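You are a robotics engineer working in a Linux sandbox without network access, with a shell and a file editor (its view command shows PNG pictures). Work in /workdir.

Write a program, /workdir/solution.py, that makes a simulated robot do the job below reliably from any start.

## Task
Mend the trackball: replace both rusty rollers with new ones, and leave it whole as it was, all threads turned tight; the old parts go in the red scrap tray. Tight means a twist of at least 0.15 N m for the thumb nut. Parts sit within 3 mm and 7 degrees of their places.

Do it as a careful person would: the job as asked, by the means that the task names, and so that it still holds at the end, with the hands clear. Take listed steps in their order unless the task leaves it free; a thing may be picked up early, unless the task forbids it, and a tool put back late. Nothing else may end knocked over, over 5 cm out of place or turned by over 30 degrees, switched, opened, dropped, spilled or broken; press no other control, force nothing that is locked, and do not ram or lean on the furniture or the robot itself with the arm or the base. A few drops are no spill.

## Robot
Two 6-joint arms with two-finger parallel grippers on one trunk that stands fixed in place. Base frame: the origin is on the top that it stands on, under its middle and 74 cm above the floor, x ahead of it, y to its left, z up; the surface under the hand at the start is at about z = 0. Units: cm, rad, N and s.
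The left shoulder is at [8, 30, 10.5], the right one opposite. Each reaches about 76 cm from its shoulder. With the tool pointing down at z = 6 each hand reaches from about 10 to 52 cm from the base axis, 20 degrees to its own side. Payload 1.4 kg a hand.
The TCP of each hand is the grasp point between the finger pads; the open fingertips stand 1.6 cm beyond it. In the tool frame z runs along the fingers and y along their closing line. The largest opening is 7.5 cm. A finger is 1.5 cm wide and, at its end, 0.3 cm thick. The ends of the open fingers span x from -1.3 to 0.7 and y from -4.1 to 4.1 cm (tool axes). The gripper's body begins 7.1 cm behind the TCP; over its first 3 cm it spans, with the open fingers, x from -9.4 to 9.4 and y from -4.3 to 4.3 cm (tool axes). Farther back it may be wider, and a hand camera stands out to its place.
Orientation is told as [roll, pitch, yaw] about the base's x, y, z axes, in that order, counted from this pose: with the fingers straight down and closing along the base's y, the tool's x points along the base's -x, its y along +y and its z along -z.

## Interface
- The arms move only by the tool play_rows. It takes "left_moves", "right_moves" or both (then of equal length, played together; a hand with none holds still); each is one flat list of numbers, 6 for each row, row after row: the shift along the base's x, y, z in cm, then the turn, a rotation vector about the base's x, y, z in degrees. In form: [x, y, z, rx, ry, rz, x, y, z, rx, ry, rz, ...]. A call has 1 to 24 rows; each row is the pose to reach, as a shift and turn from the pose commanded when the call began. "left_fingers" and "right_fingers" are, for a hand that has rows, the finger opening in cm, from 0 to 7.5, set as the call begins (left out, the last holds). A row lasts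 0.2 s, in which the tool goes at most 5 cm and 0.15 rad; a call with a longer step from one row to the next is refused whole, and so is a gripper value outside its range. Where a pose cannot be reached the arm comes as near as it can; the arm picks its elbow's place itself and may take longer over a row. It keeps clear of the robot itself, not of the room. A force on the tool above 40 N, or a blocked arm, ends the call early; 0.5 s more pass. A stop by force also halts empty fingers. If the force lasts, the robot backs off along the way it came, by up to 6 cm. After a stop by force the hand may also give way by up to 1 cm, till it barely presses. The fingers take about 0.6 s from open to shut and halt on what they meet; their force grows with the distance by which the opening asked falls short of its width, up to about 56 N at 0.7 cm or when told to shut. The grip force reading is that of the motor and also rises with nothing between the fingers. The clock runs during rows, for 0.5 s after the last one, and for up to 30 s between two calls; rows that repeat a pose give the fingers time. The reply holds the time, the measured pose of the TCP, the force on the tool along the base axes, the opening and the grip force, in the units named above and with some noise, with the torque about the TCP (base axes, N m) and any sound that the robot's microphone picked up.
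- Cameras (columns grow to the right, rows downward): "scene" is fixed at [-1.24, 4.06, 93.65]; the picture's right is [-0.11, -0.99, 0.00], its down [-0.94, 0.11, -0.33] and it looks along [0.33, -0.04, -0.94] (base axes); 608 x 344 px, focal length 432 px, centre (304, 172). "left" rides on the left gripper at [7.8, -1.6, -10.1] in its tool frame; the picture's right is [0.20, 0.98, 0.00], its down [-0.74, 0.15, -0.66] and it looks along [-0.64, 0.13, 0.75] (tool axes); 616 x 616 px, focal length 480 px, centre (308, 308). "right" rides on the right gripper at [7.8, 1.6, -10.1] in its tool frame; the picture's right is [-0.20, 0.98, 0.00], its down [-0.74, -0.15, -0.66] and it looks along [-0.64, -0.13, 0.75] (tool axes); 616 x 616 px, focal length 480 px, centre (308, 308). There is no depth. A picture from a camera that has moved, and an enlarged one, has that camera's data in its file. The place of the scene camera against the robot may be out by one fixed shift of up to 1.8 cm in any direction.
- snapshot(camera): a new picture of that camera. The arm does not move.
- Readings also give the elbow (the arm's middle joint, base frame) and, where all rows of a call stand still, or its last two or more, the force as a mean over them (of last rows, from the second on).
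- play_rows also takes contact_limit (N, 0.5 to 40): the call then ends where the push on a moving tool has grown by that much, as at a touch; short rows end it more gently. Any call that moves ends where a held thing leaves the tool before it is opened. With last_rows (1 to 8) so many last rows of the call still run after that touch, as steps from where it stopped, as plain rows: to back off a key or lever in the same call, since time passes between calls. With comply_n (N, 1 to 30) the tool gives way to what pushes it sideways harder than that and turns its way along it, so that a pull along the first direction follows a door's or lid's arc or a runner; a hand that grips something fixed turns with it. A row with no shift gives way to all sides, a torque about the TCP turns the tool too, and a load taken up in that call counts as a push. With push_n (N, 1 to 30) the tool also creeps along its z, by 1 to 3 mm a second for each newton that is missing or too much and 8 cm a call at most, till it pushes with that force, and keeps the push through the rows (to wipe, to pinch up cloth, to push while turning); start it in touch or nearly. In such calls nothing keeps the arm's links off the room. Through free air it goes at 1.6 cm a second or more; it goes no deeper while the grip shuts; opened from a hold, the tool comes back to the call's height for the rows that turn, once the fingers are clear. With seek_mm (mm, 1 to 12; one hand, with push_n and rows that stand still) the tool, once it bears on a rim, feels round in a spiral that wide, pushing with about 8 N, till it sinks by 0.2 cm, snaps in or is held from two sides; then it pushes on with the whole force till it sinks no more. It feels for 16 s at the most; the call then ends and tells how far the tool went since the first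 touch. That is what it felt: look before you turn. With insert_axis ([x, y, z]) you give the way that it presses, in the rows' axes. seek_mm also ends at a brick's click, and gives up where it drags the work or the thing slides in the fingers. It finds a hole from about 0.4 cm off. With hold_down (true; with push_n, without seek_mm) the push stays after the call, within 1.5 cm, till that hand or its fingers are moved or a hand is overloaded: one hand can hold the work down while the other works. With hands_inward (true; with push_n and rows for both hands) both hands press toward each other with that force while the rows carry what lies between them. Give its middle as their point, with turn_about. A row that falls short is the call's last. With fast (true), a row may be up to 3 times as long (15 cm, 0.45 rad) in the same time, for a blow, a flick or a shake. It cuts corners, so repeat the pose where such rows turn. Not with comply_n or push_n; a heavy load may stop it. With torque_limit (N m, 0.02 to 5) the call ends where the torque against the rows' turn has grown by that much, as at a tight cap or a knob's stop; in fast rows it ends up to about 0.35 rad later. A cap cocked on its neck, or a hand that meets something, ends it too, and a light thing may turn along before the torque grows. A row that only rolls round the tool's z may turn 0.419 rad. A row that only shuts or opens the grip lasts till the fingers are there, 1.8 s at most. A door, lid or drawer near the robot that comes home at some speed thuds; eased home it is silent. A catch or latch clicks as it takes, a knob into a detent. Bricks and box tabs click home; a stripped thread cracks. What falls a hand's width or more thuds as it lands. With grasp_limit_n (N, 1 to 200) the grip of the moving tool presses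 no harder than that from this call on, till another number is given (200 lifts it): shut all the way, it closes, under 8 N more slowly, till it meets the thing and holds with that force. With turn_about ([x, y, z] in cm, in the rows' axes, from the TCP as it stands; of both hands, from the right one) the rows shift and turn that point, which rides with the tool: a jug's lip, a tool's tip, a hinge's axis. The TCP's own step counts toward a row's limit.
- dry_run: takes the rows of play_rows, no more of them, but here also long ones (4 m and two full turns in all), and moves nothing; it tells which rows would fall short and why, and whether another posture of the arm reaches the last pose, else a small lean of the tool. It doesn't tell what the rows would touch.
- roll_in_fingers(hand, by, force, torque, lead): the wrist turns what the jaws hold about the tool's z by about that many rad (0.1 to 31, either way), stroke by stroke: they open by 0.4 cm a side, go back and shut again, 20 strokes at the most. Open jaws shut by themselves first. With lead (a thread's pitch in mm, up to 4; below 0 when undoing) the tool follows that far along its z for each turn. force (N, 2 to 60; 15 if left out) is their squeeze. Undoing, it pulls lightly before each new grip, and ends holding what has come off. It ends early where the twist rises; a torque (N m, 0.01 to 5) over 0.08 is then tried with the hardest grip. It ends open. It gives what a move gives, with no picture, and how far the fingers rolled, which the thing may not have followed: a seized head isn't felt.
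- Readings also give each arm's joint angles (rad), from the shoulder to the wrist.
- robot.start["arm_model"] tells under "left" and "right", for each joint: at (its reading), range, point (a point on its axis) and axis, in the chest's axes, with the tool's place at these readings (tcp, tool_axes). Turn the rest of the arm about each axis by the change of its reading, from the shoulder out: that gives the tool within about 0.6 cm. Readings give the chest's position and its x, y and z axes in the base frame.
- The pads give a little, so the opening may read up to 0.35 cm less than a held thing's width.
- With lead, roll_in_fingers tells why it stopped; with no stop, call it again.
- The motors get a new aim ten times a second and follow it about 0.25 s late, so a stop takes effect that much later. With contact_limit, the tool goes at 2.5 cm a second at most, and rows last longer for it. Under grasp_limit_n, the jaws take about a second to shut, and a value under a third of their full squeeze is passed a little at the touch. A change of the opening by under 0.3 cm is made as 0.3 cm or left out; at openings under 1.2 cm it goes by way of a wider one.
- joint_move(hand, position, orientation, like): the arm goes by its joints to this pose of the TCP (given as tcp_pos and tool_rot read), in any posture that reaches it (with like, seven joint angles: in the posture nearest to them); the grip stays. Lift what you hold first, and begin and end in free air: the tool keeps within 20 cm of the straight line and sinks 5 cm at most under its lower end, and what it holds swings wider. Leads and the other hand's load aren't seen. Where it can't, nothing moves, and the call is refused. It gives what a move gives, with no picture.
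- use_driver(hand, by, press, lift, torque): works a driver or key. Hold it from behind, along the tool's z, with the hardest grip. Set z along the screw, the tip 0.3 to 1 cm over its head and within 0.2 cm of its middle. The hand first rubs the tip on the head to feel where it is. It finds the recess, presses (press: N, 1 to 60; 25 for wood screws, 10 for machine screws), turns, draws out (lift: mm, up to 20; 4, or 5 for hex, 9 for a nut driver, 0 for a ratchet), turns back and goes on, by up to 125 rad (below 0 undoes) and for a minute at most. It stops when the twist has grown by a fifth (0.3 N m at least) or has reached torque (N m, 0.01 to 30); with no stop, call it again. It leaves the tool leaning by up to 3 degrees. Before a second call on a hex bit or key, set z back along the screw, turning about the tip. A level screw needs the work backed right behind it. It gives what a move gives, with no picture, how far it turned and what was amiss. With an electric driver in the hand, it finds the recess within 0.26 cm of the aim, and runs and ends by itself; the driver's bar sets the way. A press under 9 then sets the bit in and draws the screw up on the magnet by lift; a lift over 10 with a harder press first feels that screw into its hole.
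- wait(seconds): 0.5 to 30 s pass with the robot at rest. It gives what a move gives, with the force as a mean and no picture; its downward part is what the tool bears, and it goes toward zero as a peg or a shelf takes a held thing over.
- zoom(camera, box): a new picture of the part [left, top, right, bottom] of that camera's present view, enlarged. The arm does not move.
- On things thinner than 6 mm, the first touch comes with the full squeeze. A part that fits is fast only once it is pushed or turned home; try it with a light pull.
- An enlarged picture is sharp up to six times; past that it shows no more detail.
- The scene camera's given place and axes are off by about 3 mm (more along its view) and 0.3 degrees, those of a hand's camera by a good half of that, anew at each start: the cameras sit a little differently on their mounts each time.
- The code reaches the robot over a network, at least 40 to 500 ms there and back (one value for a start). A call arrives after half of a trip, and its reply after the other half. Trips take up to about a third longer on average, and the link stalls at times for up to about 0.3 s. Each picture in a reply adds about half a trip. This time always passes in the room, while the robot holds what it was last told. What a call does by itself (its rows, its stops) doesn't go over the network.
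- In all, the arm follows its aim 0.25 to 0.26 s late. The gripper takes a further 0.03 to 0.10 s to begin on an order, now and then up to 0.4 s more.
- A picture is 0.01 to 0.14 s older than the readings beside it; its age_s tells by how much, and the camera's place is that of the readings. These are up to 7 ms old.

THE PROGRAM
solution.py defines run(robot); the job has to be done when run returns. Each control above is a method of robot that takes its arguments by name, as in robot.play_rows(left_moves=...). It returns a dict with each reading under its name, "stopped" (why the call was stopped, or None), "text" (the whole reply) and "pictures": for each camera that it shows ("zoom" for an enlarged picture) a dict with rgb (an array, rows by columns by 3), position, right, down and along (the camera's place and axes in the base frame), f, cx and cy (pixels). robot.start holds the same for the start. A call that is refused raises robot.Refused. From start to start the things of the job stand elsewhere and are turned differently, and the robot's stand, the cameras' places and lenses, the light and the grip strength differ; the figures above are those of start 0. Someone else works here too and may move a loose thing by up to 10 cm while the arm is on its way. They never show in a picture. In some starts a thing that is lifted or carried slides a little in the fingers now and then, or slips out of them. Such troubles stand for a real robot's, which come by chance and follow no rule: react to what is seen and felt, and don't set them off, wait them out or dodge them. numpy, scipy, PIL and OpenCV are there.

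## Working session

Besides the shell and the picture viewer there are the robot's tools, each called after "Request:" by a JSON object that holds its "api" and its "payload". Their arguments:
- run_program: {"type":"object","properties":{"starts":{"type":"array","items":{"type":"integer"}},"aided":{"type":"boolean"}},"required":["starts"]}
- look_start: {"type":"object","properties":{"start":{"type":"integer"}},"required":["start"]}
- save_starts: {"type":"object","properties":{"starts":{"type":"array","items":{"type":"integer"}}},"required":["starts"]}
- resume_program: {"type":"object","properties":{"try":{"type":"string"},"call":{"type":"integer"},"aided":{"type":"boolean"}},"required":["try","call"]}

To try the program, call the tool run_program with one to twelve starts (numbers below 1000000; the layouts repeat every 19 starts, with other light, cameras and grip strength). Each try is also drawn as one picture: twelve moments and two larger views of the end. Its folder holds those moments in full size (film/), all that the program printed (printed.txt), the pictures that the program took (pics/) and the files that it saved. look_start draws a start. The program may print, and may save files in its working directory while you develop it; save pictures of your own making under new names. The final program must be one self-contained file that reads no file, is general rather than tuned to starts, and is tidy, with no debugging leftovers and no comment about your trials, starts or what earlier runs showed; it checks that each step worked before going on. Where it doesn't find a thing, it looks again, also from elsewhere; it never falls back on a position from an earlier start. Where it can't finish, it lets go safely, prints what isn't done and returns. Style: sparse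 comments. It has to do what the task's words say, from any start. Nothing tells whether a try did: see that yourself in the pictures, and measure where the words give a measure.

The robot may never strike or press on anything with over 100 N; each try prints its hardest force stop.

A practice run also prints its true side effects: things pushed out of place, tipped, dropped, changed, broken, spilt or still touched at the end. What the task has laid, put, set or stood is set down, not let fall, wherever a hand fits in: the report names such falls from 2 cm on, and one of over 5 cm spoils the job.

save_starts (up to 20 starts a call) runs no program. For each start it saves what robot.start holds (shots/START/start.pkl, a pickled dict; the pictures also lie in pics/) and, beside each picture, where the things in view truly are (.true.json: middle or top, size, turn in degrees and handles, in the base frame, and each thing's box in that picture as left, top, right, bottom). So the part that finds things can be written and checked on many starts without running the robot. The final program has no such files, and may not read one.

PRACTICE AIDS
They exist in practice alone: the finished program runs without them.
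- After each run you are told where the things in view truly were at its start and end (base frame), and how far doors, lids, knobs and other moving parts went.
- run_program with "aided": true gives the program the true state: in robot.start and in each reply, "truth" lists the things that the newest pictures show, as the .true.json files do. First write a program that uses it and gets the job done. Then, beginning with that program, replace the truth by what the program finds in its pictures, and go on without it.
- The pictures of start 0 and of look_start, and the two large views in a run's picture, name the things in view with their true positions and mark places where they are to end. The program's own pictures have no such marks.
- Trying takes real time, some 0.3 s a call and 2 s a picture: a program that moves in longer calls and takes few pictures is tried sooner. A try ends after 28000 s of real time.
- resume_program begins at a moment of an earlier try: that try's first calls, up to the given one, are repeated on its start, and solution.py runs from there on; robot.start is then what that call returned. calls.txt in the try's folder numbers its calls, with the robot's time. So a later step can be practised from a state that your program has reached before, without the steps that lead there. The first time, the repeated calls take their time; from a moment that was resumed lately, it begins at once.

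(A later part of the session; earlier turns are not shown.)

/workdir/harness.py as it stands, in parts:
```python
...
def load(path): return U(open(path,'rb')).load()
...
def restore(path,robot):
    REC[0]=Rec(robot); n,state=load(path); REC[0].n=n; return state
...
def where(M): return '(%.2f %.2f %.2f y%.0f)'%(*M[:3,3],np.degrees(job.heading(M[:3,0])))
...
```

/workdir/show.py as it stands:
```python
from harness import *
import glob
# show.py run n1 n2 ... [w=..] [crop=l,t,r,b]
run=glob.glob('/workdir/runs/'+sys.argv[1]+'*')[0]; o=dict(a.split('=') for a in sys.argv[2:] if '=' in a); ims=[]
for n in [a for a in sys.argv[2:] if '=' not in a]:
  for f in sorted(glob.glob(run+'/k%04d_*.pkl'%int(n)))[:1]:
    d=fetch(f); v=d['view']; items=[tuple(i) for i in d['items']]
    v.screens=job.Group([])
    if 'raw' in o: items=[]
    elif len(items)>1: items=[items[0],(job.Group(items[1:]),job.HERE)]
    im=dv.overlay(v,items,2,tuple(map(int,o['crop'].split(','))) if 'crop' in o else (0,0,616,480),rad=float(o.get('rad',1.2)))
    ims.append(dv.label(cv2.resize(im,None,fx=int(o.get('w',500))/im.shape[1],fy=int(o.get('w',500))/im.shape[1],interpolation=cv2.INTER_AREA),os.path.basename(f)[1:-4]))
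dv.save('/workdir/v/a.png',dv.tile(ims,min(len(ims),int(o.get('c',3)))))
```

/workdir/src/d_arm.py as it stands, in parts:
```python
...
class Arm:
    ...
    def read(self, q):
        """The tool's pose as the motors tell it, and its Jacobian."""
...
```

```bash
cd /workdir && ls runs | tail -20; ls runs/014_start3 | head -20; cat runs/014_start3/trace.txt | cut -c1-200 | head -170
```

```text
010_start22
010_start23
010_start24
010_start26
010_start27
010_start29
010_start30
010_start31
010_start32
010_start33
011_start11
012_start11
012_start13
012_start3
012_start7
013_start3
014_start11
014_start13
014_start3
014_start7
calls.txt
cp_00.pkl
cp_01.pkl
cp_02.pkl
cp_03.pkl
cp_04.pkl
cp_05.pkl
cp_06.pkl
cp_07.pkl
cp_08.pkl
cp_09.pkl
cp_10.pkl
film
film.png
k0009_spot.pkl
k0011_peer.pkl
k0013_peer.pkl
k0015_peer.pkl
k0017_gauge.pkl
k0024_gauge.pkl
#2 CHECKPOINT 00 t=4
#2 STEP 0 finding the trackball
#3 CHECKPOINT 01 t=4
#3 STEP 1 finding the tray and the new rollers
#9   spot scrap tray None 0.0s
#9   spot new roller ('0.66/0.95', '(-11.20 -28.81 2.15 y122)') 1.3s
#9   spot new roller None 1.3s
#9   spot scrap tray ('0.75/1.00', '(8.46 -22.97 1.53 y90)') 1.0s
#9   spot new roller None 1.4s
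#9   spot new roller ('0.70/1.01', '(-12.64 -1.67 2.44 y-102)') 1.4s
#9 CHECKPOINT 02 t=4
#9 STEP 2 taking the nuts off
#10   travel right (-2.24 -2.13 16.08 y46 l12) 13.4s
#11   peer ((0, 0), 0, 16) case 0.67/653[0.67 -0.26 -0.57 0.7 -0.3 0.7] ar 0.76/162[-0.04 -0.01 -0.01 0.1 -0.2 -0.0]
#12   travel right (-2.07 -2.23 13.79 y92 l8) 3.3s
#13   peer ((0, 0), 0.8, 14) case 0.65/585[0.07 -0.00 -0.03 0.0 0.1 -0.1] ar 0.70/491[0.00 -0.02 -0.01 0.1 0.0 -0.0]
#14   travel right (-2.08 -2.10 13.80 y1 l8) 4.1s
#15   peer ((0, 0), -0.8, 14) case 0.70/521[-0.01 0.20 -0.03 0.1 -0.1 0.3] ar 0.76/111[0.00 0.02 -0.00 -0.1 0.1 0.0]
#16   travel right (4.79 -5.21 10.63 y37 l8) 3.4s
#17   gauge 0.000 -> -0.016 case 0.70/230[-0.05 0.12 0.03 0.1 0.1 0.1] ar 0.74/130[-0.00 0.01 0.02 -0.1 -0.1 0.1]
#18    settle z9.23 [0.05 -0.03 0.27] -> [0.05 -0.03 0.27 0.4 -0.3 -0.1] n0 F[0.9, 1.3, 0.4] T[0.01, -0.01, -0.04] w3.70 g0
#19    settle z8.03 [0.06 -0.04 0.02] -> [0.06 -0.04 0.02 0.4 -0.3 0.1] n0 F[7.2, 6.5, 3.7] T[-0.04, 0.08, -0.03] w3.70 g0
#21    settle z8.03 [0.10 -0.05 0.02] -> [0.07 -0.06 0.05 0.1 -0.2 -0.1] n1 F[-3.1, -1.4, -1.3] T[0.04, 0.01, 0.0] w3.70 g0
#22    wind 2.99 [-0.01 -0.08 0.04 -0.4 -0.1 -0.6] F[10.3, 6.8, 3.8] T[-0.29, 0.26, -0.1] w2.30 g60
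#24   gauge 0.031 -> 0.028 case 0.61/116[0.00 0.14 0.05 0.2 -0.1 0.1] ar 0.70/162[-0.01 0.01 0.02 0.2 -0.1 0.1]
#26    settle z8.08 [0.22 -0.10 0.00] -> [0.04 -0.04 0.01 -0.1 -0.2 -0.1] n2 F[4.7, 3.5, 2.8] T[0.01, 0.06, 0.02] w3.70 g0
#27    wind 2.99 [-0.09 0.05 0.01 0.3 0.1 -0.7] F[6.0, 6.3, 3.5] T[-0.1, -0.02, -0.07] w2.30 g59
#31    settle z8.13 [0.17 -0.08 0.06] -> [0.01 0.05 0.10 0.5 0.0 -0.0] n3 F[-3.2, -2.1, -1.2] T[0.05, 0.02, 0.0] w3.70 g0
#32    wind 2.99 [-0.13 0.11 -0.07 0.6 0.4 -0.8] F[2.1, 2.8, 1.0] T[0.06, -0.18, -0.07] w2.20 g25
#36    settle z8.17 [0.14 -0.10 0.15] -> [0.06 -0.16 0.15 -0.2 -0.2 -0.2] n3 F[2.1, 1.2, 1.0] T[0.05, 0.07, 0.0] w3.70 g0
#37    wind 2.99 [0.00 -0.04 -0.08 -0.1 0.2 -0.6] F[9.5, 7.3, 3.0] T[-0.03, -0.04, -0.09] w2.25 g28
#39   gauge 0.170 -> 0.172 case 0.63/116[0.01 0.11 0.01 0.1 -0.1 0.1] ar 0.71/155[-0.00 0.01 0.01 0.0 -0.0 0.0]
#41    settle z8.22 [0.12 -0.11 0.10] -> [0.02 -0.01 0.01 0.0 -0.0 -0.1] n2 F[-2.9, -0.9, -0.6] T[0.03, 0.03, -0.05] w3.75 g0
#42    wind 2.99 [-0.11 0.09 0.01 0.1 0.2 -0.5] F[6.8, 5.9, 3.3] T[0.01, -0.03, -0.07] w2.30 g34
#43    settle z8.27 [-0.02 -0.04 0.13] -> [-0.02 -0.04 0.13 0.1 -0.2 0.1] n0 F[9.1, 6.7, 1.9] T[0.08, -0.02, 0.06] w3.70 g0
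#44    wind 3.00 [-0.07 0.03 -0.12 0.0 0.1 -0.0] F[8.7, 6.5, 2.1] T[-0.11, 0.07, -0.07] w2.33 g34
#45    settle z8.32 [0.06 0.02 0.15] -> [0.06 0.02 0.15 0.1 -0.3 -0.0] n0 F[-2.5, -1.5, -2.0] T[0.02, -0.04, 0.01] w3.73 g0
#46    wind 2.99 [-0.07 -0.00 -0.12 -0.3 0.0 -0.6] F[1.0, 1.2, 0.5] T[-0.03, -0.03, -0.08] w2.30 g34
#48   gauge 0.315 -> 0.321 case 0.63/117[0.05 0.08 0.00 0.1 -0.1 0.1] ar 0.72/169[-0.00 0.00 0.01 -0.0 -0.0 0.0]
#51    settle z8.37 [0.14 0.00 0.11] -> [-0.03 0.03 0.11 0.2 0.0 -0.2] n3 F[9.6, 7.1, 2.1] T[-0.04, 0.05, 0.03] w3.70 g0
#52    wind 2.99 [-0.07 0.07 -0.14 0.1 0.2 -0.3] F[2.2, 2.2, 1.7] T[-0.1, 0.04, -0.09] w2.20 g21
#54   gauge 0.368 -> 0.363 case 0.64/115[0.03 0.08 0.04 0.1 -0.1 0.0] ar 0.71/173[-0.00 0.01 0.01 0.0 -0.0 0.0]
#56    settle z8.41 [0.09 0.01 0.18] -> [-0.07 -0.03 0.08 0.2 0.0 -0.2] n2 F[5.1, 3.7, 2.4] T[0.05, 0.06, 0.01] w3.70 g0
#57    wind 2.99 [-0.08 0.05 -0.08 0.1 0.1 -0.6] F[0.3, 1.2, 1.3] T[0.01, -0.03, -0.07] w2.20 g22
#59   gauge 0.411 -> 0.418 case 0.63/116[-0.00 0.03 -0.00 0.0 0.0 0.1] ar 0.70/181[-0.00 0.00 0.01 -0.0 -0.0 -0.0]
#60    settle z8.47 [0.10 0.02 0.08] -> [0.07 -0.02 0.13 0.2 -0.4 0.1] n1 F[-5.6, -3.0, -3.0] T[0.03, 0.04, 0.0] w3.70 g0
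#61    wind 3.00 [-0.10 0.07 -0.11 0.3 0.2 -0.4] F[-2.8, -1.8, -0.1] T[0.01, -0.02, -0.07] w2.30 g29
#63   gauge 0.465 -> 0.461 case 0.62/118[0.02 0.03 0.01 0.1 -0.0 0.1] ar 0.70/185[-0.00 0.00 0.00 -0.0 0.0 -0.0]
#64    settle z8.51 [0.17 -0.01 0.14] -> [0.01 -0.06 0.19 0.2 -0.1 -0.0] n1 F[-3.0, -1.9, -0.9] T[0.03, -0.02, 0.0] w3.70 g0
#65    wind 2.99 [-0.09 0.09 -0.11 0.0 -0.1 -0.4] F[10.0, 8.3, 3.0] T[-0.23, 0.14, -0.1] w2.33 g34
#67   gauge 0.508 -> 0.507 case 0.64/114[0.02 0.03 0.02 0.1 -0.1 0.0] ar 0.72/172[-0.00 0.00 0.01 0.0 -0.0 0.0]
#67    settle z8.56 [0.04 -0.00 0.08] -> [0.04 -0.00 0.08 -0.1 -0.1 -0.1] n0 F[1.9, 1.7, 0.7] T[0.08, -0.04, 0.06] w3.73 g0
#68    wind 2.99 [-0.05 0.09 -0.09 0.1 0.1 -0.4] F[3.5, 1.3, 1.0] T[0.02, -0.02, -0.02] w2.33 g34
#69    stud [ 0.16 -0.02  1.69] (4.88 -4.87 8.51 y123 l9) F[3.5, 1.3, 1.0] T[0.02, -0.02, -0.02] w2.33 g34
#72    stud [ 0.24 -0.31  2.2 ] (4.70 -5.06 9.04 y124 l9) F[-2.6, -1.4, -3.5] T[0.04, -0.05, -0.08] w2.33 g34
#73    grip (0, 30) (4.77 -5.15 9.01 y123 l9) F[-0.9, -0.7, -1.0] T[0.01, 0.01, -0.01] w2.33 g34
#76   load thumb nut 0.54/0.58 [-0.00 0.00 0.03 0.0 0.9 -0.0] (6.56 -3.71 9.46 y123) w2.33 case 0.57/365[-0.00 -0.11 0.02 -0.2 -0.0 -0.2] ar 0.64/303[0.01 -0.01 -0.00 0.1 0.0 -0.0]
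#77   travel right (0.12 -12.00 5.44 y30 l10) 4.6s
#78   load thumb nut 0.54/0.58 [0.00 0.00 0.00 -0.0 0.0 0.0] (0.21 -11.87 3.80 y30) w2.33 case 0.57/139[0.03 0.05 0.04 0.1 0.0 0.0] ar 0.60/133[0.04 0.04 -0.03 0.0 -0.0 0.0]
#80    grip (3.7,) (-0.19 -11.75 3.16 y30 l10) F[0.4, 0.4, 1.7] T[0.06, 0.0, 0.0] w3.70 g0
#82   locate thumb nut 0.61/0.92 [-0.05 0.01 -0.01 0.3 0.8 0.0] (-0.05 -12.00 1.39 y0)  case 0.56/148[0.03 -0.06 0.02 -0.0 -0.0 -0.1] ar 0.59/124[0.02 0.03 -0.02 0.0 -0.0 0.0]
#82 CHECKPOINT 03 t=124
#82 STEP 3 taking the nuts off
#83   travel right (-10.78 -35.81 15.09 y1 l1) 4.2s
#84   travel left (-2.36 2.07 15.58 y-42 l8) 3.6s
#85   peer ((0, 0), 0, 16) case 0.70/508[1.03 -0.20 -0.68 2.0 -0.5 -1.4] ar 0.64/174[-0.03 0.01 -0.00 -0.1 -0.1 -0.0]
#86   travel left (-2.24 2.07 13.87 y3 l4) 3.4s
#87   peer ((0, 0), 0.8, 14) case 0.68/477[0.02 -0.09 -0.03 0.0 -0.1 -0.2] ar -
#88   travel left (-2.34 1.96 13.93 y-88 l4) 4.0s
#89   peer ((0, 0), -0.8, 14) case 0.66/529[0.03 0.06 -0.11 0.1 0.2 0.3] ar 0.61/227[-0.00 0.00 0.00 -0.0 -0.0 -0.0]
#90   travel left (-5.08 5.03 10.60 y-42 l0) 3.4s
#91   gauge 0.000 -> -0.033 case 0.59/359[0.03 -0.17 -0.01 -0.2 -0.1 -0.2] ar 0.66/175[-0.01 -0.00 0.00 -0.0 0.0 -0.0]
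#92    settle z9.22 [0.11 0.03 0.08] -> [0.11 0.03 0.08 -0.0 0.0 -0.0] n0 F[0.9, -0.4, 2.8] T[0.05, 0.05, 0.0] w3.70 g0
#93    settle z8.02 [0.04 -0.01 -0.05] -> [0.04 -0.01 -0.05 -0.1 -0.0 -0.0] n0 F[1.8, -1.0, 1.7] T[0.05, 0.02, 0.05] w3.70 g0
#94    settle z8.02 [-0.02 -0.02 -0.10] -> [-0.02 -0.02 -0.10 0.2 0.2 -0.3] n0 F[4.6, -5.2, 1.2] T[0.01, 0.05, 0.08] w3.70 g0
#95    wind 3.78 [0.03 -0.06 -0.02 -0.1 0.1 -1.0] F[3.1, -1.7, 1.8] T[0.02, -0.33, -0.11] w2.20 g56
#97   gauge 0.027 -> 0.014 case 0.53/247[0.03 0.10 -0.07 0.4 -0.0 0.3] ar 0.56/81[0.01 0.01 0.00 0.0 0.2 -0.0]
#98    settle z8.06 [-0.15 -0.09 -0.03] -> [0.05 0.02 0.02 0.0 -0.2 -0.0] n1 F[0.7, -0.6, -0.8] T[0.03, 0.03, 0.04] w3.70 g0
#99    wind 3.80 [0.10 0.07 -0.00 0.3 -0.4 -0.2] F[6.4, -3.6, 2.3] T[0.21, 0.26, -0.06] w2.25 g58
#100    settle z8.12 [0.05 -0.08 -0.08] -> [0.05 -0.08 -0.08 0.2 -0.0 -0.6] n0 F[4.1, -3.6, 0.8] T[0.08, 0.04, 0.07] w3.65 g0
#101    wind 3.77 [0.04 -0.00 -0.04 0.6 -0.4 -0.8] F[4.0, -1.3, 1.9] T[0.0, -0.23, -0.08] w2.33 g34
#102    settle z8.18 [0.00 0.02 0.03] -> [0.00 0.02 0.03 0.1 -0.1 -0.7] n0 F[3.3, -3.0, 1.7] T[0.12, 0.07, 0.03] w3.73 g0
#103    wind 3.78 [0.09 0.03 -0.18 0.7 0.1 -0.6] F[0.5, -1.1, -0.7] T[-0.05, -0.31, -0.09] w2.33 g34
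#105   gauge 0.195 -> 0.174 case 0.55/237[0.00 0.02 -0.19 0.2 0.2 0.3] ar 0.60/85[0.01 0.01 0.01 -0.0 0.2 -0.0]
#106    settle z8.22 [-0.14 0.01 0.06] -> [0.04 0.00 -0.05 0.2 -0.0 -0.3] n1 F[3.3, -2.2, 0.2] T[-0.02, 0.01, 0.0] w3.73 g0
#107    wind 3.78 [0.13 0.09 0.11 0.4 -0.7 -0.6] F[6.4, -3.8, 1.3] T[0.22, 0.12, -0.06] w2.25 g32
#108    settle z8.28 [-0.08 0.00 -0.03] -> [-0.08 0.00 -0.03 0.1 -0.2 -0.8] n0 F[3.6, -2.5, 1.0] T[0.05, 0.08, 0.06] w3.65 g0
#109    wind 3.78 [0.07 -0.03 -0.08 0.4 -0.2 -0.5] F[4.6, -3.8, 1.7] T[0.18, -0.13, -0.02] w2.20 g23
#111    settle z8.34 [-0.10 0.01 -0.03] -> [-0.00 -0.04 0.01 -0.1 -0.4 -0.3] n1 F[-0.1, -0.1, 0.4] T[0.01, -0.04, 0.03] w3.70 g0
#112    wind 3.79 [0.09 0.06 -0.06 0.4 -0.2 -0.5] F[4.5, -3.2, 1.4] T[0.11, -0.09, -0.07] w2.25 g27
#114   gauge 0.355 -> 0.345 case 0.56/240[0.01 0.02 -0.13 0.1 0.1 0.3] ar 0.61/92[0.01 0.01 0.01 -0.0 0.1 -0.0]
#115    settle z8.40 [-0.15 -0.01 0.08] -> [-0.04 -0.00 -0.02 0.3 0.1 -0.3] n1 F[3.0, -4.4, 0.9] T[-0.01, 0.1, 0.07] w3.65 g0
#116    wind 3.78 [0.09 -0.01 -0.01 0.3 -0.7 -0.6] F[1.5, -0.3, 0.1] T[0.07, 0.01, -0.09] w2.30 g34
#118   gauge 0.405 -> 0.399 case 0.56/240[-0.02 0.03 -0.13 0.1 0.2 0.1] ar 0.62/100[0.00 0.01 0.01 -0.0 0.1 0.0]
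#121    settle z8.45 [-0.17 -0.06 0.06] -> [-0.07 0.00 -0.01 -0.1 0.4 0.1] n3 F[0.7, -0.4, 1.1] T[0.0, 0.06, -0.03] w3.70 g0
#122    wind 3.79 [0.07 -0.03 0.00 0.6 -0.1 -0.6] F[6.5, -4.6, -1.0] T[0.07, -0.16, -0.08] w2.33 g34
#124   gauge 0.459 -> 0.459 case 0.56/234[-0.03 0.03 -0.09 0.1 0.1 0.1] ar 0.63/127[0.00 0.00 0.00 -0.0 0.1 -0.0]
#124    settle z8.51 [-0.06 -0.00 -0.00] -> [-0.06 -0.00 -0.00 0.0 -0.4 -0.4] n0 F[3.7, -3.9, 1.4] T[0.04, 0.03, 0.07] w3.73 g0
#125    wind 3.79 [0.13 -0.01 0.16 0.3 -0.2 -0.4] F[6.1, -4.3, 1.1] T[0.06, 0.05, -0.05] w2.30 g34
#128   spot thumb nut ('0.52/0.91', '(-4.65 5.87 6.61 y-1)') 0.5s
#128   locate thumb nut 0.52/0.91 [0.35 0.87 -0.21 -12.9 11.0 0.0] (-4.65 5.87 6.61 y-1)  case 0.54/237[0.03 0.03 -0.01 0.0 -0.0 0.1] ar 0.62/130[0.00 0.00 -0.00 -0.0 -0.0 0.0]
#128   gauge 0.519 -> None case 0.54/237[0.03 0.03 -0.01 0.0 -0.0 0.1] ar 0.62/130[0.00 0.00 -0.00 -0.0 -0.0 0.0]
#128 RECOVER job.Mishap: a nut is not on its stud
#129    grip (4.9,) (-5.11 5.17 8.45 y-150 l0) F[-1.7, 2.3, -1.5] T[0.0, -0.02, 0.01] w4.90 g0
#132   travel left (-4.34 6.33 12.75 y-30 l17) 8.2s
#133   spot thumb nut ('0.68/1.00', '(-4.47 5.93 6.71 y1)') 0.9s
#133   locate thumb nut 0.68/1.00 [0.19 0.06 0.10 2.8 -24.7 2.5] (-4.47 5.93 6.71 y1)  case 0.56/314[0.04 -0.19 0.16 -0.4 -0.5 -0.0] ar 0.63/260[0.00 0.00 0.02 0.0 -0.0 -0.1]
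#134   travel left (-4.93 6.35 12.79 y-59 l17) 4.7s
#135   spot thumb nut None 0.6s
#135   locate thumb nut 0.41/0.98 [-0.01 -0.02 -0.07 -0.6 -1.5 0.1] (-4.48 5.92 6.64 y2)  case 0.55/477[-0.04 0.09 -0.04 0.1 0.1 0.2] ar 0.62/303[-0.00 0.01 0.03 0.0 0.0 -0.1]
#137    settle z10.30 [0.02 0.10 -0.11] -> [-0.07 0.01 -0.09 0.0 0.2 0.0] n1 F[1.8, -1.3, 0.5] T[-0.01, 0.03, 0.06] w3.70 g0
#138   spot thumb nut ('0.57/1.00', '(-4.76 5.66 6.58 y-3)') 0.4s
#138   locate thumb nut 0.57/1.00 [-0.28 -0.26 -0.06 -10.7 30.1 -4.3] (-4.76 5.66 6.58 y-3)  case 0.55/450[0.00 0.02 -0.02 0.1 -0.0 0.1] ar 0.60/256[-0.01 0.02 0.02 0.0 -0.0 -0.1]
#138 RECOVER job.Mishap: a thumb nut has moved
#139    grip (4.9,) (-4.98 6.35 10.35 y-59 l19) F[0.5, 0.3, -0.6] T[0.02, 0.02, -0.01] w4.90 g0
#141   travel left (-4.29 6.32 12.61 y-13 l26) 4.1s
#142   locate thumb nut 0.61/0.98 [-0.05 0.01 0.03 -2.1 2.5 -0.4] (-4.80 5.67 6.61 y-4)  case 0.58/365[0.11 -0.12 0.16 -0.3 -0.5 -0.0] ar 0.63/209[0.01 0.01 -0.02 -0.0 -0.1 -0.1]
#145    settle z10.13 [0.06 -0.09 0.20] -> [-0.05 -0.01 0.01 -0.0 0.3 0.1] n2 F[-3.1, 1.4, -1.0] T[0.01, 0.08, 0.01] w3.70 g0
#146   locate thumb nut 0.63/0.93 [-0.03 0.02 0.06 -1.3 1.4 -0.2] (-4.83 5.68 6.67 y-5)  case 0.55/362[0.05 -0.02 0.05 -0.1 -0.2 0.1] ar 0.62/65[0.00 0.00 -0.01 -0.0 -0.0 0.0]
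#149    settle z8.66 [0.12 -0.04 0.10] -> [-0.07 0.03 0.07 -0.2 0.5 0.1] n2 F[3.1, -0.9, 0.3] T[-0.03, 0.04, 0.06] w3.70 g0
#150   locate thumb nut 0.62/1.00 [-0.02 -0.01 -0.01 -0.0 0.4 -0.2] (-4.85 5.67 6.66 y-5)  case 0.53/346[0.03 -0.01 0.04 -0.1 -0.1 0.0] ar -
#151    settle z8.15 [0.00 -0.01 -0.13] -> [0.00 -0.01 -0.13 0.3 0.3 -0.0] n0 F[-0.9, 0.1, 1.2] T[0.1, 0.03, 0.04] w3.70 g0
#152    grip (0, 30) (-4.35 6.39 8.15 y-12 l32) F[-4.7, 0.9, 0.4] T[0.05, -0.04, 0.02] w2.33 g28
#155   load thumb nut 0.48/0.58 [0.05 -0.02 0.05 -0.2 -0.3 0.0] (-4.85 5.73 9.05 y-18) w2.33 case 0.56/382[0.04 -0.03 0.01 -0.1 -0.2 -0.1] ar 0.63/158[0.00 -0.00 -0.01 -0.0 -0.0 -0.0]
#156   travel left (-4.02 12.04 5.62 y-30 l1) 3.9s
#157   load thumb nut 0.47/0.58 [0.00 -0.01 0.01 -0.1 -0.2 0.0] (-3.99 12.02 3.90 y-30) w2.33 case 0.48/115[0.01 -0.02 0.07 -0.1 -0.1 0.0] ar -
#159    grip (3.7,) (-4.03 12.06 3.10 y-30 l1) F[0.1, -0.3, 0.0] T[0.02, -0.02, 0.0] w3.73 g0
#161   locate thumb nut 0.62/1.00 [-0.08 0.04 0.00 0.9 1.1 0.0] (-4.07 12.03 1.40 y0)  case 0.51/154[0.05 0.03 -0.01 0.0 -0.1 -0.0] ar -
#161 CHECKPOINT 04 t=262
#161 STEP 4 taking the cover off
#162   travel left (0.15 4.68 12.44 y0 l0) 4.4s
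#163   locate cover 0.68/0.65 [-0.01 -0.03 -0.01 0.1 0.1 -0.4] (0.00 0.00 0.00 y0) seated case 0.55/46[0.03 0.04 0.13 -0.1 -0.2 -0.1] ar 0.71/114[-0.02 0.00 0.01 0.0 0.0 0.1]
#164    settle z9.98 [0.03 0.00 -0.02] -> [0.03 0.00 -0.02 0.1 -0.2 -0.0] n0 F[6.3, -4.1, 3.1] T[0.05, 0.01, 0.04] w2.42 g0
#165   locate cover 0.70/0.51 [-0.03 -0.06 0.04 0.0 0.1 -0.3] (0.00 0.00 0.00 y0) seated case 0.61/57[-0.01 0.03 0.00 0.0 0.0 0.0] ar 0.70/92[-0.02 0.01 0.03 0.0 0.0 0.1]
#166    settle z8.48 [-0.04 -0.01 -0.03] -> [-0.04 -0.01 -0.03 -0.1 0.2 -0.0] n0 F[3.3, -1.1, 1.6] T[0.02, 0.07, 0.0] w2.42 g0
#167   locate cover 0.73/0.45 [-0.05 -0.05 0.04 0.0 0.1 -0.4] (0.00 0.00 0.00 y0) seated case 0.61/40[0.01 0.02 0.07 -0.1 -0.1 -0.0] ar 0.73/86[0.00 -0.01 -0.02 -0.1 0.1 0.0]
#169    settle z7.98 [0.06 0.10 0.04] -> [0.04 0.01 -0.01 -0.1 0.2 -0.1] n1 F[1.2, -1.5, -0.7] T[-0.05, 0.04, -0.05] w2.42 g0
#170    grip (0, 200) (0.13 4.70 7.97 y0 l0) F[-2.5, 1.7, 0.5] T[-0.03, 0.0, -0.03] w0.93 g60
#173   load cover 0.71/0.31 [0.07 -0.01 0.02 -0.3 0.0 0.1] (-0.14 0.14 4.81 y-0) w0.93 case - ar 0.77/111[0.02 0.01 0.09 -0.0 -0.2 -0.0]
#174   travel left (-1.66 26.82 10.13 y0 l0) 4.3s
#175   load cover 0.71/0.30 [0.01 -0.01 -0.02 0.1 0.1 -0.1] (-1.86 21.86 2.20 y-0) w0.93 case - ar 0.61/233[0.04 -0.20 0.02 -0.1 -0.1 -0.1]
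#177    grip (2.4,) (-1.79 26.76 5.31 y-0 l0) F[1.8, 0.5, -1.0] T[0.0, 0.03, -0.04] w2.42 g0
#179   locate cover 0.65/0.58 [0.00 0.01 0.02 0.2 0.3 0.0] (-1.99 22.01 -2.59 y0)  case - ar 0.65/268[-0.00 -0.04 0.07 -0.2 -0.2 0.2]
#179 CHECKPOINT 05 t=286
#179 STEP 5 taking the ball out
#180   travel left (-0.27 -0.05 10.62 y-45 l0) 3.9s
#181   locate ball 0.88/1.00 [-0.02 0.05 0.05 0.0 0.0 0.0] (0.00 0.00 4.92 y0) seated case 0.66/847[-0.04 0.03 0.06 -0.0 -0.1 -0.1] ar 0.70/85[-0.00 0.00 -0.01 -0.0 -0.1 0.1]
#183    settle z7.88 [0.09 -0.09 0.12] -> [0.05 -0.01 0.15 0.1 -0.2 -0.1] n1 F[2.1, -3.0, 0.0] T[0.03, 0.02, 0.01] w7.05 g0
#184   locate ball 0.87/1.00 [-0.02 0.05 0.03 0.0 0.0 0.0] (0.00 0.00 4.92 y0) seated case 0.63/815[-0.09 -0.03 -0.03 0.1 0.1 -0.3] ar -
#185    settle z6.38 [0.07 0.00 -0.10] -> [0.07 0.00 -0.10 -0.0 -0.3 0.0] n0 F[4.7, -4.4, 1.3] T[0.01, 0.08, -0.06] w7.05 g0
#186   locate ball 0.86/1.00 [-0.02 0.05 0.02 0.0 0.0 0.0] (0.00 0.00 4.92 y0) seated case 0.62/744[-0.02 -0.04 0.02 -0.0 -0.0 -0.2] ar -
#192    settle z5.88 [0.10 -0.03 -0.04] -> [0.09 -0.01 -0.02 -0.2 -0.3 0.1] n5 F[1.1, -0.1, 1.2] T[0.0, 0.12, -0.01] w7.05 g1
#193    grip (0, 30) (-0.20 0.02 5.95 y-45 l0) F[-4.6, 4.3, -0.6] T[0.04, -0.07, 0.0] w5.65 g27
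#196   load ball 0.76/0.73 [0.03 -0.18 0.09 0.0 0.0 -0.0] (0.15 -0.08 8.02 y-45) w5.62 case 0.64/647[0.05 -0.06 0.01 -0.1 -0.1 -0.1] ar -
#197   travel left (8.86 14.27 8.67 y-15 l1) 3.7s
#198   load ball 0.78/0.76 [0.02 0.00 0.25 0.0 0.0 -0.0] (8.93 14.21 7.46 y-15) w5.62 case - ar 0.67/68[-0.02 0.00 0.15 -0.0 -0.2 -0.0]
#204    settle z6.93 [0.17 0.04 0.61] -> [-0.18 -0.04 -0.06 0.2 0.5 -0.2] n5 F[4.2, -1.4, 0.1] T[-0.04, 0.07, 0.02] w5.62 g26
#205   load ball 0.80/0.77 [0.00 0.00 -0.00 -0.0 0.0 0.0] (9.23 14.04 5.65 y-15) w5.62 case - ar 0.62/50[-0.02 0.03 0.04 0.0 -0.0 -0.0]
#207    grip (7.0,) (8.70 14.17 6.15 y-15 l1) F[-5.0, 1.4, -0.6] T[-0.05, 0.0, 0.01] w7.03 g0
#209   locate ball 0.82/1.00 [-0.10 0.18 0.05 0.0 0.0 0.0] (9.00 14.00 4.66 y0) seated case - ar -
#209 CHECKPOINT 06 t=316
#209 STEP 6 scrapping the rusty rollers
#210   travel left (-11.42 30.46 15.13 y-2 l2) 4.2s
#211   travel right (3.08 -0.49 8.96 y90 l10) 4.0s
#212   locate rusty roller 0.67/0.99 [0.01 0.07 -0.09 0.3 -0.0 -0.4] (3.35 0.00 3.60 y90) seated case 0.60/806[0.19 -0.13 -0.05 -0.1 -0.0 -0.4] ar 0.52/97[-0.00 -0.00 0.00 0.0 -0.0 -0.0]
#214    settle z6.42 [0.00 0.16 0.10] -> [-0.01 0.01 0.12 -0.1 -0.4 0.1] n1 F[-6.5, -6.6, -3.0] T[-0.14, 0.0, 0.0] w2.83 g0
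#215   locate rusty roller 0.65/1.00 [-0.01 0.06 -0.07 0.2 -0.0 -0.4] (3.35 0.00 3.60 y90) seated case 0.57/665[0.00 0.06 -0.04 -0.0 -0.0 0.1] ar 0.60/44[-0.00 -0.00 0.00 -0.0 -0.0 -0.0]
#216    settle z4.92 [0.01 -0.02 0.06] -> [0.01 -0.02 0.06 0.1 -0.0 0.4] n0 F[6.3, 4.5, 1.0] T[0.02, 0.07, 0.05] w2.83 g0
#217   locate rusty roller 0.66/1.00 [-0.01 0.06 -0.06 0.1 -0.0 -0.3] (3.35 0.00 3.60 y90) seated case 0.54/594[0.08 -0.01 -0.04 -0.0 -0.1 -0.0] ar -
#223    settle z4.42 [-0.14 0.04 0.14] -> [-0.04 -0.01 0.14 0.1 0.1 0.1] n5 F[0.5, -1.7, -0.1] T[0.02, 0.05, -0.01] w2.83 g0
```

```bash
cd /workdir && grep -n "STEP 6" runs/014_start13/trace.txt; awk '/STEP 6/{f=1} f' runs/014_start13/trace.txt | cut -c1-190 | grep -v "settle" | head -120; cat runs/014_start13/printed.txt | tail -20
```

```text
135:#204 STEP 6 scrapping the rusty rollers
#204 STEP 6 scrapping the rusty rollers
#205   travel left (-11.38 26.07 15.36 y-3 l5) 6.8s
#206   travel right (-2.01 -2.29 16.06 y50 l14) 3.9s
#207   peer ((0, 0), 0, 16) case 0.67/1195[0.30 -1.31 -0.97 0.1 0.0 -0.4] ar 0.66/112[-0.02 -0.01 -0.01 0.0 -0.1 -0.0]
#208   travel right (-1.95 -2.31 13.59 y95 l12) 3.9s
#209   peer ((0, 0), 0.8, 14) case 0.67/1185[0.12 -0.05 -0.11 -0.1 0.1 -0.1] ar 0.74/472[0.02 -0.04 -0.02 0.2 0.1 0.0]
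#210   travel right (-2.03 -2.43 14.06 y5 l12) 4.4s
#211   peer ((0, 0), -0.8, 14) case 0.66/1189[-0.09 0.16 -0.01 0.0 -0.1 0.3] ar 0.69/86[0.00 0.02 -0.00 -0.0 0.1 -0.0]
#212   travel right (3.42 -0.52 4.60 y90 l11) 4.9s
#213   locate rusty roller 0.71/0.94 [-0.05 -0.05 0.01 -0.1 0.0 -0.5] (3.35 0.00 3.60 y90) seated case 0.58/540[0.32 -0.15 -0.01 -0.0 -0.2 -0.3] ar 0.57/40[-0.00 -0.00 0.00 -0.0 0.0 -0.0]
#220   locate rusty roller 0.69/1.00 [-0.05 -0.04 0.01 -0.1 0.0 -0.6] (3.35 0.00 3.60 y90) seated case 0.59/644[-0.08 0.03 -0.06 -0.1 0.1 -0.1] ar -
#225 RECOVER job.Mishap: the hand was stopped on its way down
#226    grip (4.03,) (3.41 -0.32 5.59 y90 l11) F[-1.3, -1.5, -0.6] T[0.03, 0.0, 0.0] w4.02 g0
#228   travel right (3.17 -0.55 8.85 y90 l12) 5.5s
#229   locate rusty roller 0.72/0.98 [-0.04 -0.04 0.02 -0.3 0.0 -0.6] (3.35 0.00 3.60 y90) seated case 0.61/799[0.00 -0.08 -0.08 -0.1 0.0 -0.1] ar 0.52/106[0.00 0.00 -0.01 0.0 0.0 0.1]
#235   locate rusty roller 0.71/1.00 [-0.05 -0.05 0.01 -0.1 0.0 -0.6] (3.35 0.00 3.60 y90) seated case 0.60/646[0.01 0.08 -0.00 0.0 -0.1 0.1] ar 0.61/44[-0.00 0.00 -0.00 -0.0 0.0 0.0]
#242   locate rusty roller 0.70/1.00 [-0.06 -0.06 0.02 -0.1 0.0 -0.6] (3.35 0.00 3.60 y90) seated case 0.55/582[0.03 0.04 -0.01 -0.0 -0.1 0.0] ar -
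#249    grip (0, 30) (3.22 -0.54 4.28 y90 l13) F[2.3, 2.9, 1.4] T[-0.04, 0.02, -0.04] w1.30 g26
#252   load rusty roller 0.71/0.57 [0.24 0.04 -0.02 0.0 -0.0 0.0] (3.09 -0.21 6.04 y90) w1.30 case 0.60/740[-0.10 0.09 0.04 0.1 -0.0 0.1] ar -
#254   travel right (5.66 -24.16 8.93 y21 l3) 7.8s
#255   peer (array([  8.47, -22.82]), 0, 9) case - ar -
#256   locate scrap tray 0.64/0.69 [-0.29 -0.60 -0.92 -1.7 3.4 -0.4] (8.16 -23.36 1.38 y90)  case - ar -
#257   travel right (8.47 -26.42 5.82 y0 l3) 3.4s
#258   load rusty roller 0.79/0.57 [-0.01 -0.00 0.01 -0.0 -0.1 -0.0] (8.72 -26.39 5.10 y0) w1.30 case - ar -
#260    grip (2.8,) (8.49 -26.32 3.40 y0 l3) F[2.1, 0.5, 0.6] T[0.0, -0.03, 0.0] w2.78 g0
#262   locate rusty roller 0.74/0.96 [-0.21 0.49 -0.16 -0.3 0.6 -3.2] (8.64 -25.87 2.58 y-3)  case - ar -
#262 CHECKPOINT 07 t=407
#262 STEP 7 scrapping the rusty rollers
#263   travel right (-0.72 3.28 8.91 y0 l13) 8.8s
#264   locate rusty roller 0.74/0.99 [0.05 0.02 -0.00 0.0 0.2 0.1] (0.00 3.35 3.60 y0) seated case 0.66/633[0.02 -0.01 0.01 0.1 -0.0 0.1] ar 0.76/73[0.01 -0.00 -0.00 -0.0 0.1 -0.0]
#269   locate rusty roller 0.75/1.00 [0.05 0.02 0.01 0.0 0.1 0.1] (0.00 3.35 3.60 y0) seated case 0.64/503[0.04 0.03 0.01 0.1 -0.0 0.0] ar 0.67/75[0.00 0.00 -0.00 -0.0 0.0 0.0]
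#273   locate rusty roller 0.74/0.99 [0.04 0.02 0.02 0.0 0.2 0.1] (0.00 3.35 3.60 y0) seated case 0.61/436[0.06 0.00 -0.02 0.0 -0.0 -0.0] ar 0.72/55[0.00 0.00 -0.01 -0.1 0.1 0.0]
#280    grip (0, 30) (-0.36 3.19 4.54 y-0 l13) F[6.0, 6.9, 0.9] T[-0.13, -0.02, 0.01] w1.30 g30
#283   load rusty roller 0.77/0.61 [0.01 -0.02 0.00 -0.0 0.3 -0.2] (-0.13 3.15 6.03 y0) w1.30 case 0.61/524[-0.03 -0.01 0.02 0.0 0.0 0.0] ar 0.71/81[0.00 0.00 -0.01 -0.0 -0.0 -0.0]
#284   travel right (5.45 -24.55 8.93 y20 l4) 4.4s
#285   peer (array([  8.16, -23.36]), 0, 9) case - ar -
#286   locate scrap tray 0.69/0.69 [0.15 0.06 -0.26 -0.3 0.8 0.0] (8.26 -23.22 1.38 y90)  case - ar -
#287   travel right (8.84 -20.26 6.06 y-0 l4) 3.1s
#288   load rusty roller 0.76/0.60 [-0.01 -0.01 0.01 0.0 -0.1 0.1] (9.09 -20.24 5.10 y0) w1.30 case - ar -
#290    grip (2.8,) (8.71 -20.22 3.75 y0 l4) F[2.0, 0.5, 0.4] T[-0.02, 0.02, 0.0] w2.78 g0
#292   locate rusty roller 0.73/1.00 [0.08 0.05 -0.15 -0.1 0.6 -1.2] (8.99 -20.16 2.57 y-1)  case - ar -
#292 CHECKPOINT 08 t=447
#292 STEP 8 fitting the new rollers
#293   travel right (-13.06 -25.43 7.86 y-14 l7) 5.1s
#294   locate new roller 0.77/0.94 [0.07 0.03 0.14 0.0 0.2 0.1] (-12.65 -25.40 2.42 y166)  case - ar 0.74/453[0.29 0.09 0.07 0.4 -0.4 -0.2]
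#297   locate new roller 0.76/0.93 [-0.06 0.00 0.04 0.0 0.1 0.1] (-12.69 -25.41 2.43 y166)  case - ar 0.71/444[0.10 -0.00 0.04 0.1 -0.3 -0.1]
#300   locate new roller 0.79/0.92 [-0.05 0.02 0.04 0.1 0.3 -0.1] (-12.71 -25.41 2.44 y166)  case - ar 0.69/391[0.01 0.12 0.02 0.2 -0.1 0.2]
#307    grip (0, 30) (-13.05 -25.32 3.32 y-14 l6) F[-1.7, -0.7, -1.2] T[0.01, 0.04, 0.03] w1.35 g20
#310   load new roller 0.78/0.32 [0.10 0.01 0.08 -0.0 0.0 -0.2] (-12.60 -25.36 5.07 y166) w1.30 case - ar 0.71/448[0.09 0.05 0.04 0.2 -0.2 -0.2]
#312   travel right (-11.81 -6.20 5.74 y151 l6) 10.1s
#313   load new roller 0.74/0.32 [0.02 0.01 0.00 0.0 0.1 -0.0] (-12.05 -6.16 4.74 y-29) w1.30 case 0.67/77[0.10 -0.11 -0.06 -0.2 -0.0 -0.2] ar 0.66/49[0.00 -0.01 0.02 0.0 0.0 0.0]
#315    grip (2.8,) (-11.63 -6.20 3.36 y151 l6) F[-1.4, -1.9, -1.8] T[0.0, -0.01, 0.0] w2.81 g0
#317   locate new roller 0.81/0.92 [0.01 0.00 0.06 0.0 0.0 0.1] (-12.00 -5.98 2.42 y-29)  case 0.70/79[-0.06 -0.04 -0.03 -0.1 0.1 -0.0] ar 0.71/46[0.00 0.01 -0.02 0.0 0.0 0.0]
#319   travel right (-12.19 -5.74 7.80 y-29 l4) 8.4s
#320   locate new roller 0.76/1.00 [0.07 0.06 -0.05 -0.0 -0.0 -0.0] (-11.94 -5.92 2.37 y-29)  case 0.66/293[-0.08 0.04 0.00 0.0 -0.0 0.2] ar 0.67/229[0.02 -0.00 -0.05 -0.0 -0.1 0.0]
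#326   locate new roller 0.78/1.00 [-0.01 -0.00 -0.01 -0.1 -0.2 0.0] (-11.95 -5.92 2.37 y-29)  case 0.64/153[0.08 -0.04 0.06 0.1 -0.1 -0.2] ar 0.68/188[0.06 -0.01 -0.08 -0.1 -0.1 0.0]
#328   locate new roller 0.75/1.00 [-0.00 0.01 0.01 0.0 0.0 0.0] (-11.96 -5.91 2.37 y-29)  case 0.66/82[0.06 -0.03 0.08 0.1 -0.1 -0.1] ar 0.67/161[0.06 -0.02 -0.05 -0.1 -0.1 0.1]
#330    grip (0, 30) (-12.23 -5.78 3.19 y-29 l4) F[-2.1, -3.4, -0.1] T[0.08, 0.01, 0.08] w1.32 g22
#333   load new roller 0.80/0.57 [-0.01 0.02 -0.00 0.0 -0.1 0.0] (-11.94 -5.96 4.68 y-29) w1.30 case 0.71/254[-0.04 0.03 -0.05 -0.0 0.1 0.1] ar 0.68/236[-0.00 -0.00 -0.01 0.0 -0.0 0.0]
#335   travel right (3.11 -0.42 6.59 y90 l12) 7.8s
#336   load new roller 0.76/0.57 [-0.00 0.01 -0.01 -0.0 -0.0 -0.0] (2.97 0.14 5.73 y90) w1.30 case 0.63/556[-0.16 0.10 -0.11 -0.0 0.2 0.1] ar -
#343   load new roller 0.76/0.57 [0.00 0.00 -0.00 -0.0 -0.1 -0.0] (3.24 -0.06 4.13 y90) w1.30 case 0.61/468[0.03 -0.02 -0.01 0.0 0.0 -0.1] ar -
#345   load new roller 0.77/0.57 [0.00 0.00 -0.00 -0.0 0.0 -0.0] (3.33 0.07 4.08 y90) w1.30 case 0.61/459[-0.00 -0.00 -0.04 -0.1 0.0 0.0] ar -
#352   load new roller 0.76/0.56 [-0.00 0.00 -0.00 -0.0 -0.0 -0.0] (3.35 0.07 3.62 y90) w1.30 case 0.61/436[0.02 0.01 -0.01 -0.0 -0.0 0.0] ar -
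#354    grip (2.8,) (3.29 -0.50 4.05 y90 l13) F[5.3, 5.5, 1.2] T[-0.03, 0.04, 0.01] w2.78 g0
#356   locate new roller 0.80/1.00 [0.01 0.04 0.04 -0.2 0.0 -0.3] (3.35 0.00 3.60 y90) seated case 0.65/528[0.00 -0.05 0.03 0.0 0.1 -0.1] ar 0.56/48[0.00 0.00 0.00 -0.0 -0.0 0.0]
#356 CHECKPOINT 09 t=531
#356 STEP 9 fitting the new rollers
#356 RECOVER job.Mishap: no hand can get at a new roller
#357    grip (3.9799999999999995,) (3.20 -0.54 6.46 y90 l13) F[7.8, 10.1, 2.2] T[-0.08, 0.07, 0.0] w4.00 g0
#358 RECOVER job.Mishap: no hand can get at a new roller
#359    grip (5.2,) (3.27 -0.58 9.41 y90 l14) F[7.2, 8.3, 2.4] T[-0.03, 0.07, -0.01] w5.18 g0
#360 RECOVER job.Mishap: no hand can get at a new roller
#361    grip (6.38,) (3.28 -0.67 9.04 y90 l13) F[2.5, 3.3, 1.3] T[-0.01, 0.04, 0.0] w6.40 g0
#362 RECOVER job.Mishap: no hand can get at a new roller
#363    grip (7.6000000000000005,) (3.20 -0.71 8.94 y90 l13) F[-1.8, -1.9, -1.1] T[0.01, 0.01, -0.05] w7.48 g0
#364 RECOVER job.Mishap: no hand can get at a new roller
#365 RECOVER job.Mishap: no hand can get at a new roller
#366 RECOVER job.Mishap: no hand can get at a new roller
#367 Traceback (most recent call last):
  File "/workdir/harness.py", line 135, in drive
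    say('STEP',k,name); j.attempt(step,*things)
                        ~~~~~~~~~^^^^^^^^^^^^^^
  File "/workdir/job.py", line 1516, in attempt
    return step(*things)
  File "/workdir/job.py", line 1361, in fit_roller
    self.set_aside(self.load or rollers[0])
    ~~~~~~~~~~~~~~^^^^^^^^^^^^^^^^^^^^^^^^^
  File "/workdir/job.py", line 1320, in set_aside
    self.take(thing, self.spots(thing))
    ~~~~~~~~~^^^^^^^^^^^^^^^^^^^^^^^^^^
  File "/workdir/job.py", line 1262, in take
    raise Mishap(f"no hand can get at a {part.name}")
job.Mishap: no hand can get at a new roller

fit_roller: no hand can get at a new roller
fit_roller: no hand can get at a new roller
fit_roller: no hand can get at a new roller
Traceback (most recent call last):
  File "/workdir/harness.py", line 135, in drive
    say('STEP',k,name); j.attempt(step,*things)
                        ~~~~~~~~~^^^^^^^^^^^^^^
  File "/workdir/job.py", line 1516, in attempt
    return step(*things)
  File "/workdir/job.py", line 1361, in fit_roller
    self.set_aside(self.load or rollers[0])
    ~~~~~~~~~~~~~~^^^^^^^^^^^^^^^^^^^^^^^^^
  File "/workdir/job.py", line 1320, in set_aside
    self.take(thing, self.spots(thing))
    ~~~~~~~~~^^^^^^^^^^^^^^^^^^^^^^^^^^
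  File "/workdir/job.py", line 1262, in take
    raise Mishap(f"no hand can get at a {part.name}")
job.Mishap: no hand can get at a new roller

end step 9 calls 367 sim 546 wall 586 cpu 65
```

View /workdir/runs/014_start13/film.png

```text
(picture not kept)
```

```bash
cd /workdir && python - <<'E'
from harness import *
import pickle
class R: 
    start=pickle.load(open('shots/13/start.pkl','rb')); Refused=Exception
k,j=restore('runs/014_start13/cp_09.pkl',R())
a=j.arms[1]
print(a.range, a.zero, a.q)
print(a.points)
for t in j.things: print(t.part.name, t.lost, t.seated, None if t.pose is None else where(t.pose))
for e in np.arange(1.0,3.2,0.15):
    q=a.zero.copy(); q[2]=e
    M,J=a.read(q); print('%.2f'%e, np.linalg.svd(J*np.array([1,1,1,20,20,20])[:,None])[1][-1].round(2), end=' | ')
E
grep -n "spot new" runs/014_start13/trace.txt | head; python show.py 014_start13 294 313 317 320 333 w=420 c=3 raw=1
```

```text
[[-2.58  3.02]
 [-1.54  2.06]
 [ 0.03  3.05]
 [-1.54  1.54]
 [ 0.03  3.11]
 [-2.06  2.06]] [0.01 0.45 1.28 1.43 1.56 0.01] [ 0.89  0.93  0.69  1.3   1.58 -0.69]
[[  6.   -30.     6.42]
 [  8.   -29.98  10.51]
 [ 19.37 -29.88  34.34]
 [ 44.51 -29.65  36.41]
 [ 48.33 -29.62  28.94]
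 [ 44.32 -29.63  25.48]]
cover False False (-1.98 16.07 -2.61 y-0)
ball False True (9.00 14.00 4.66 y0)
scrap tray False False (8.26 -23.22 1.38 y90)
thumb nut False False (-11.96 4.09 1.41 y0)
thumb nut False False (0.12 -11.88 1.42 y-0)
rusty roller False False (8.64 -25.87 2.58 y-3)
rusty roller False False (8.99 -20.16 2.57 y-1)
new roller False True (3.35 0.00 3.60 y90)
new roller False False (-16.33 -14.69 1.01 y41)
1.00 5.17 | 1.15 6.2 | 1.30 7.26 | 1.45 8.33 | 1.60 9.42 | 1.75 10.52 | 1.90 11.62 | 2.05 12.69 | 2.20 13.58 | 2.35 13.42 | 2.50 10.89 | 2.65 8.18 | 2.80 5.58 | 2.95 3.23 | 3.10 1.16 | 6:#9   spot new roller ('0.68/0.98', '(-12.73 -25.43 2.30 y166)') 1.3s
7:#9   spot new roller ('0.63/0.95', '(-16.33 -14.69 1.01 y41)') 1.1s
```

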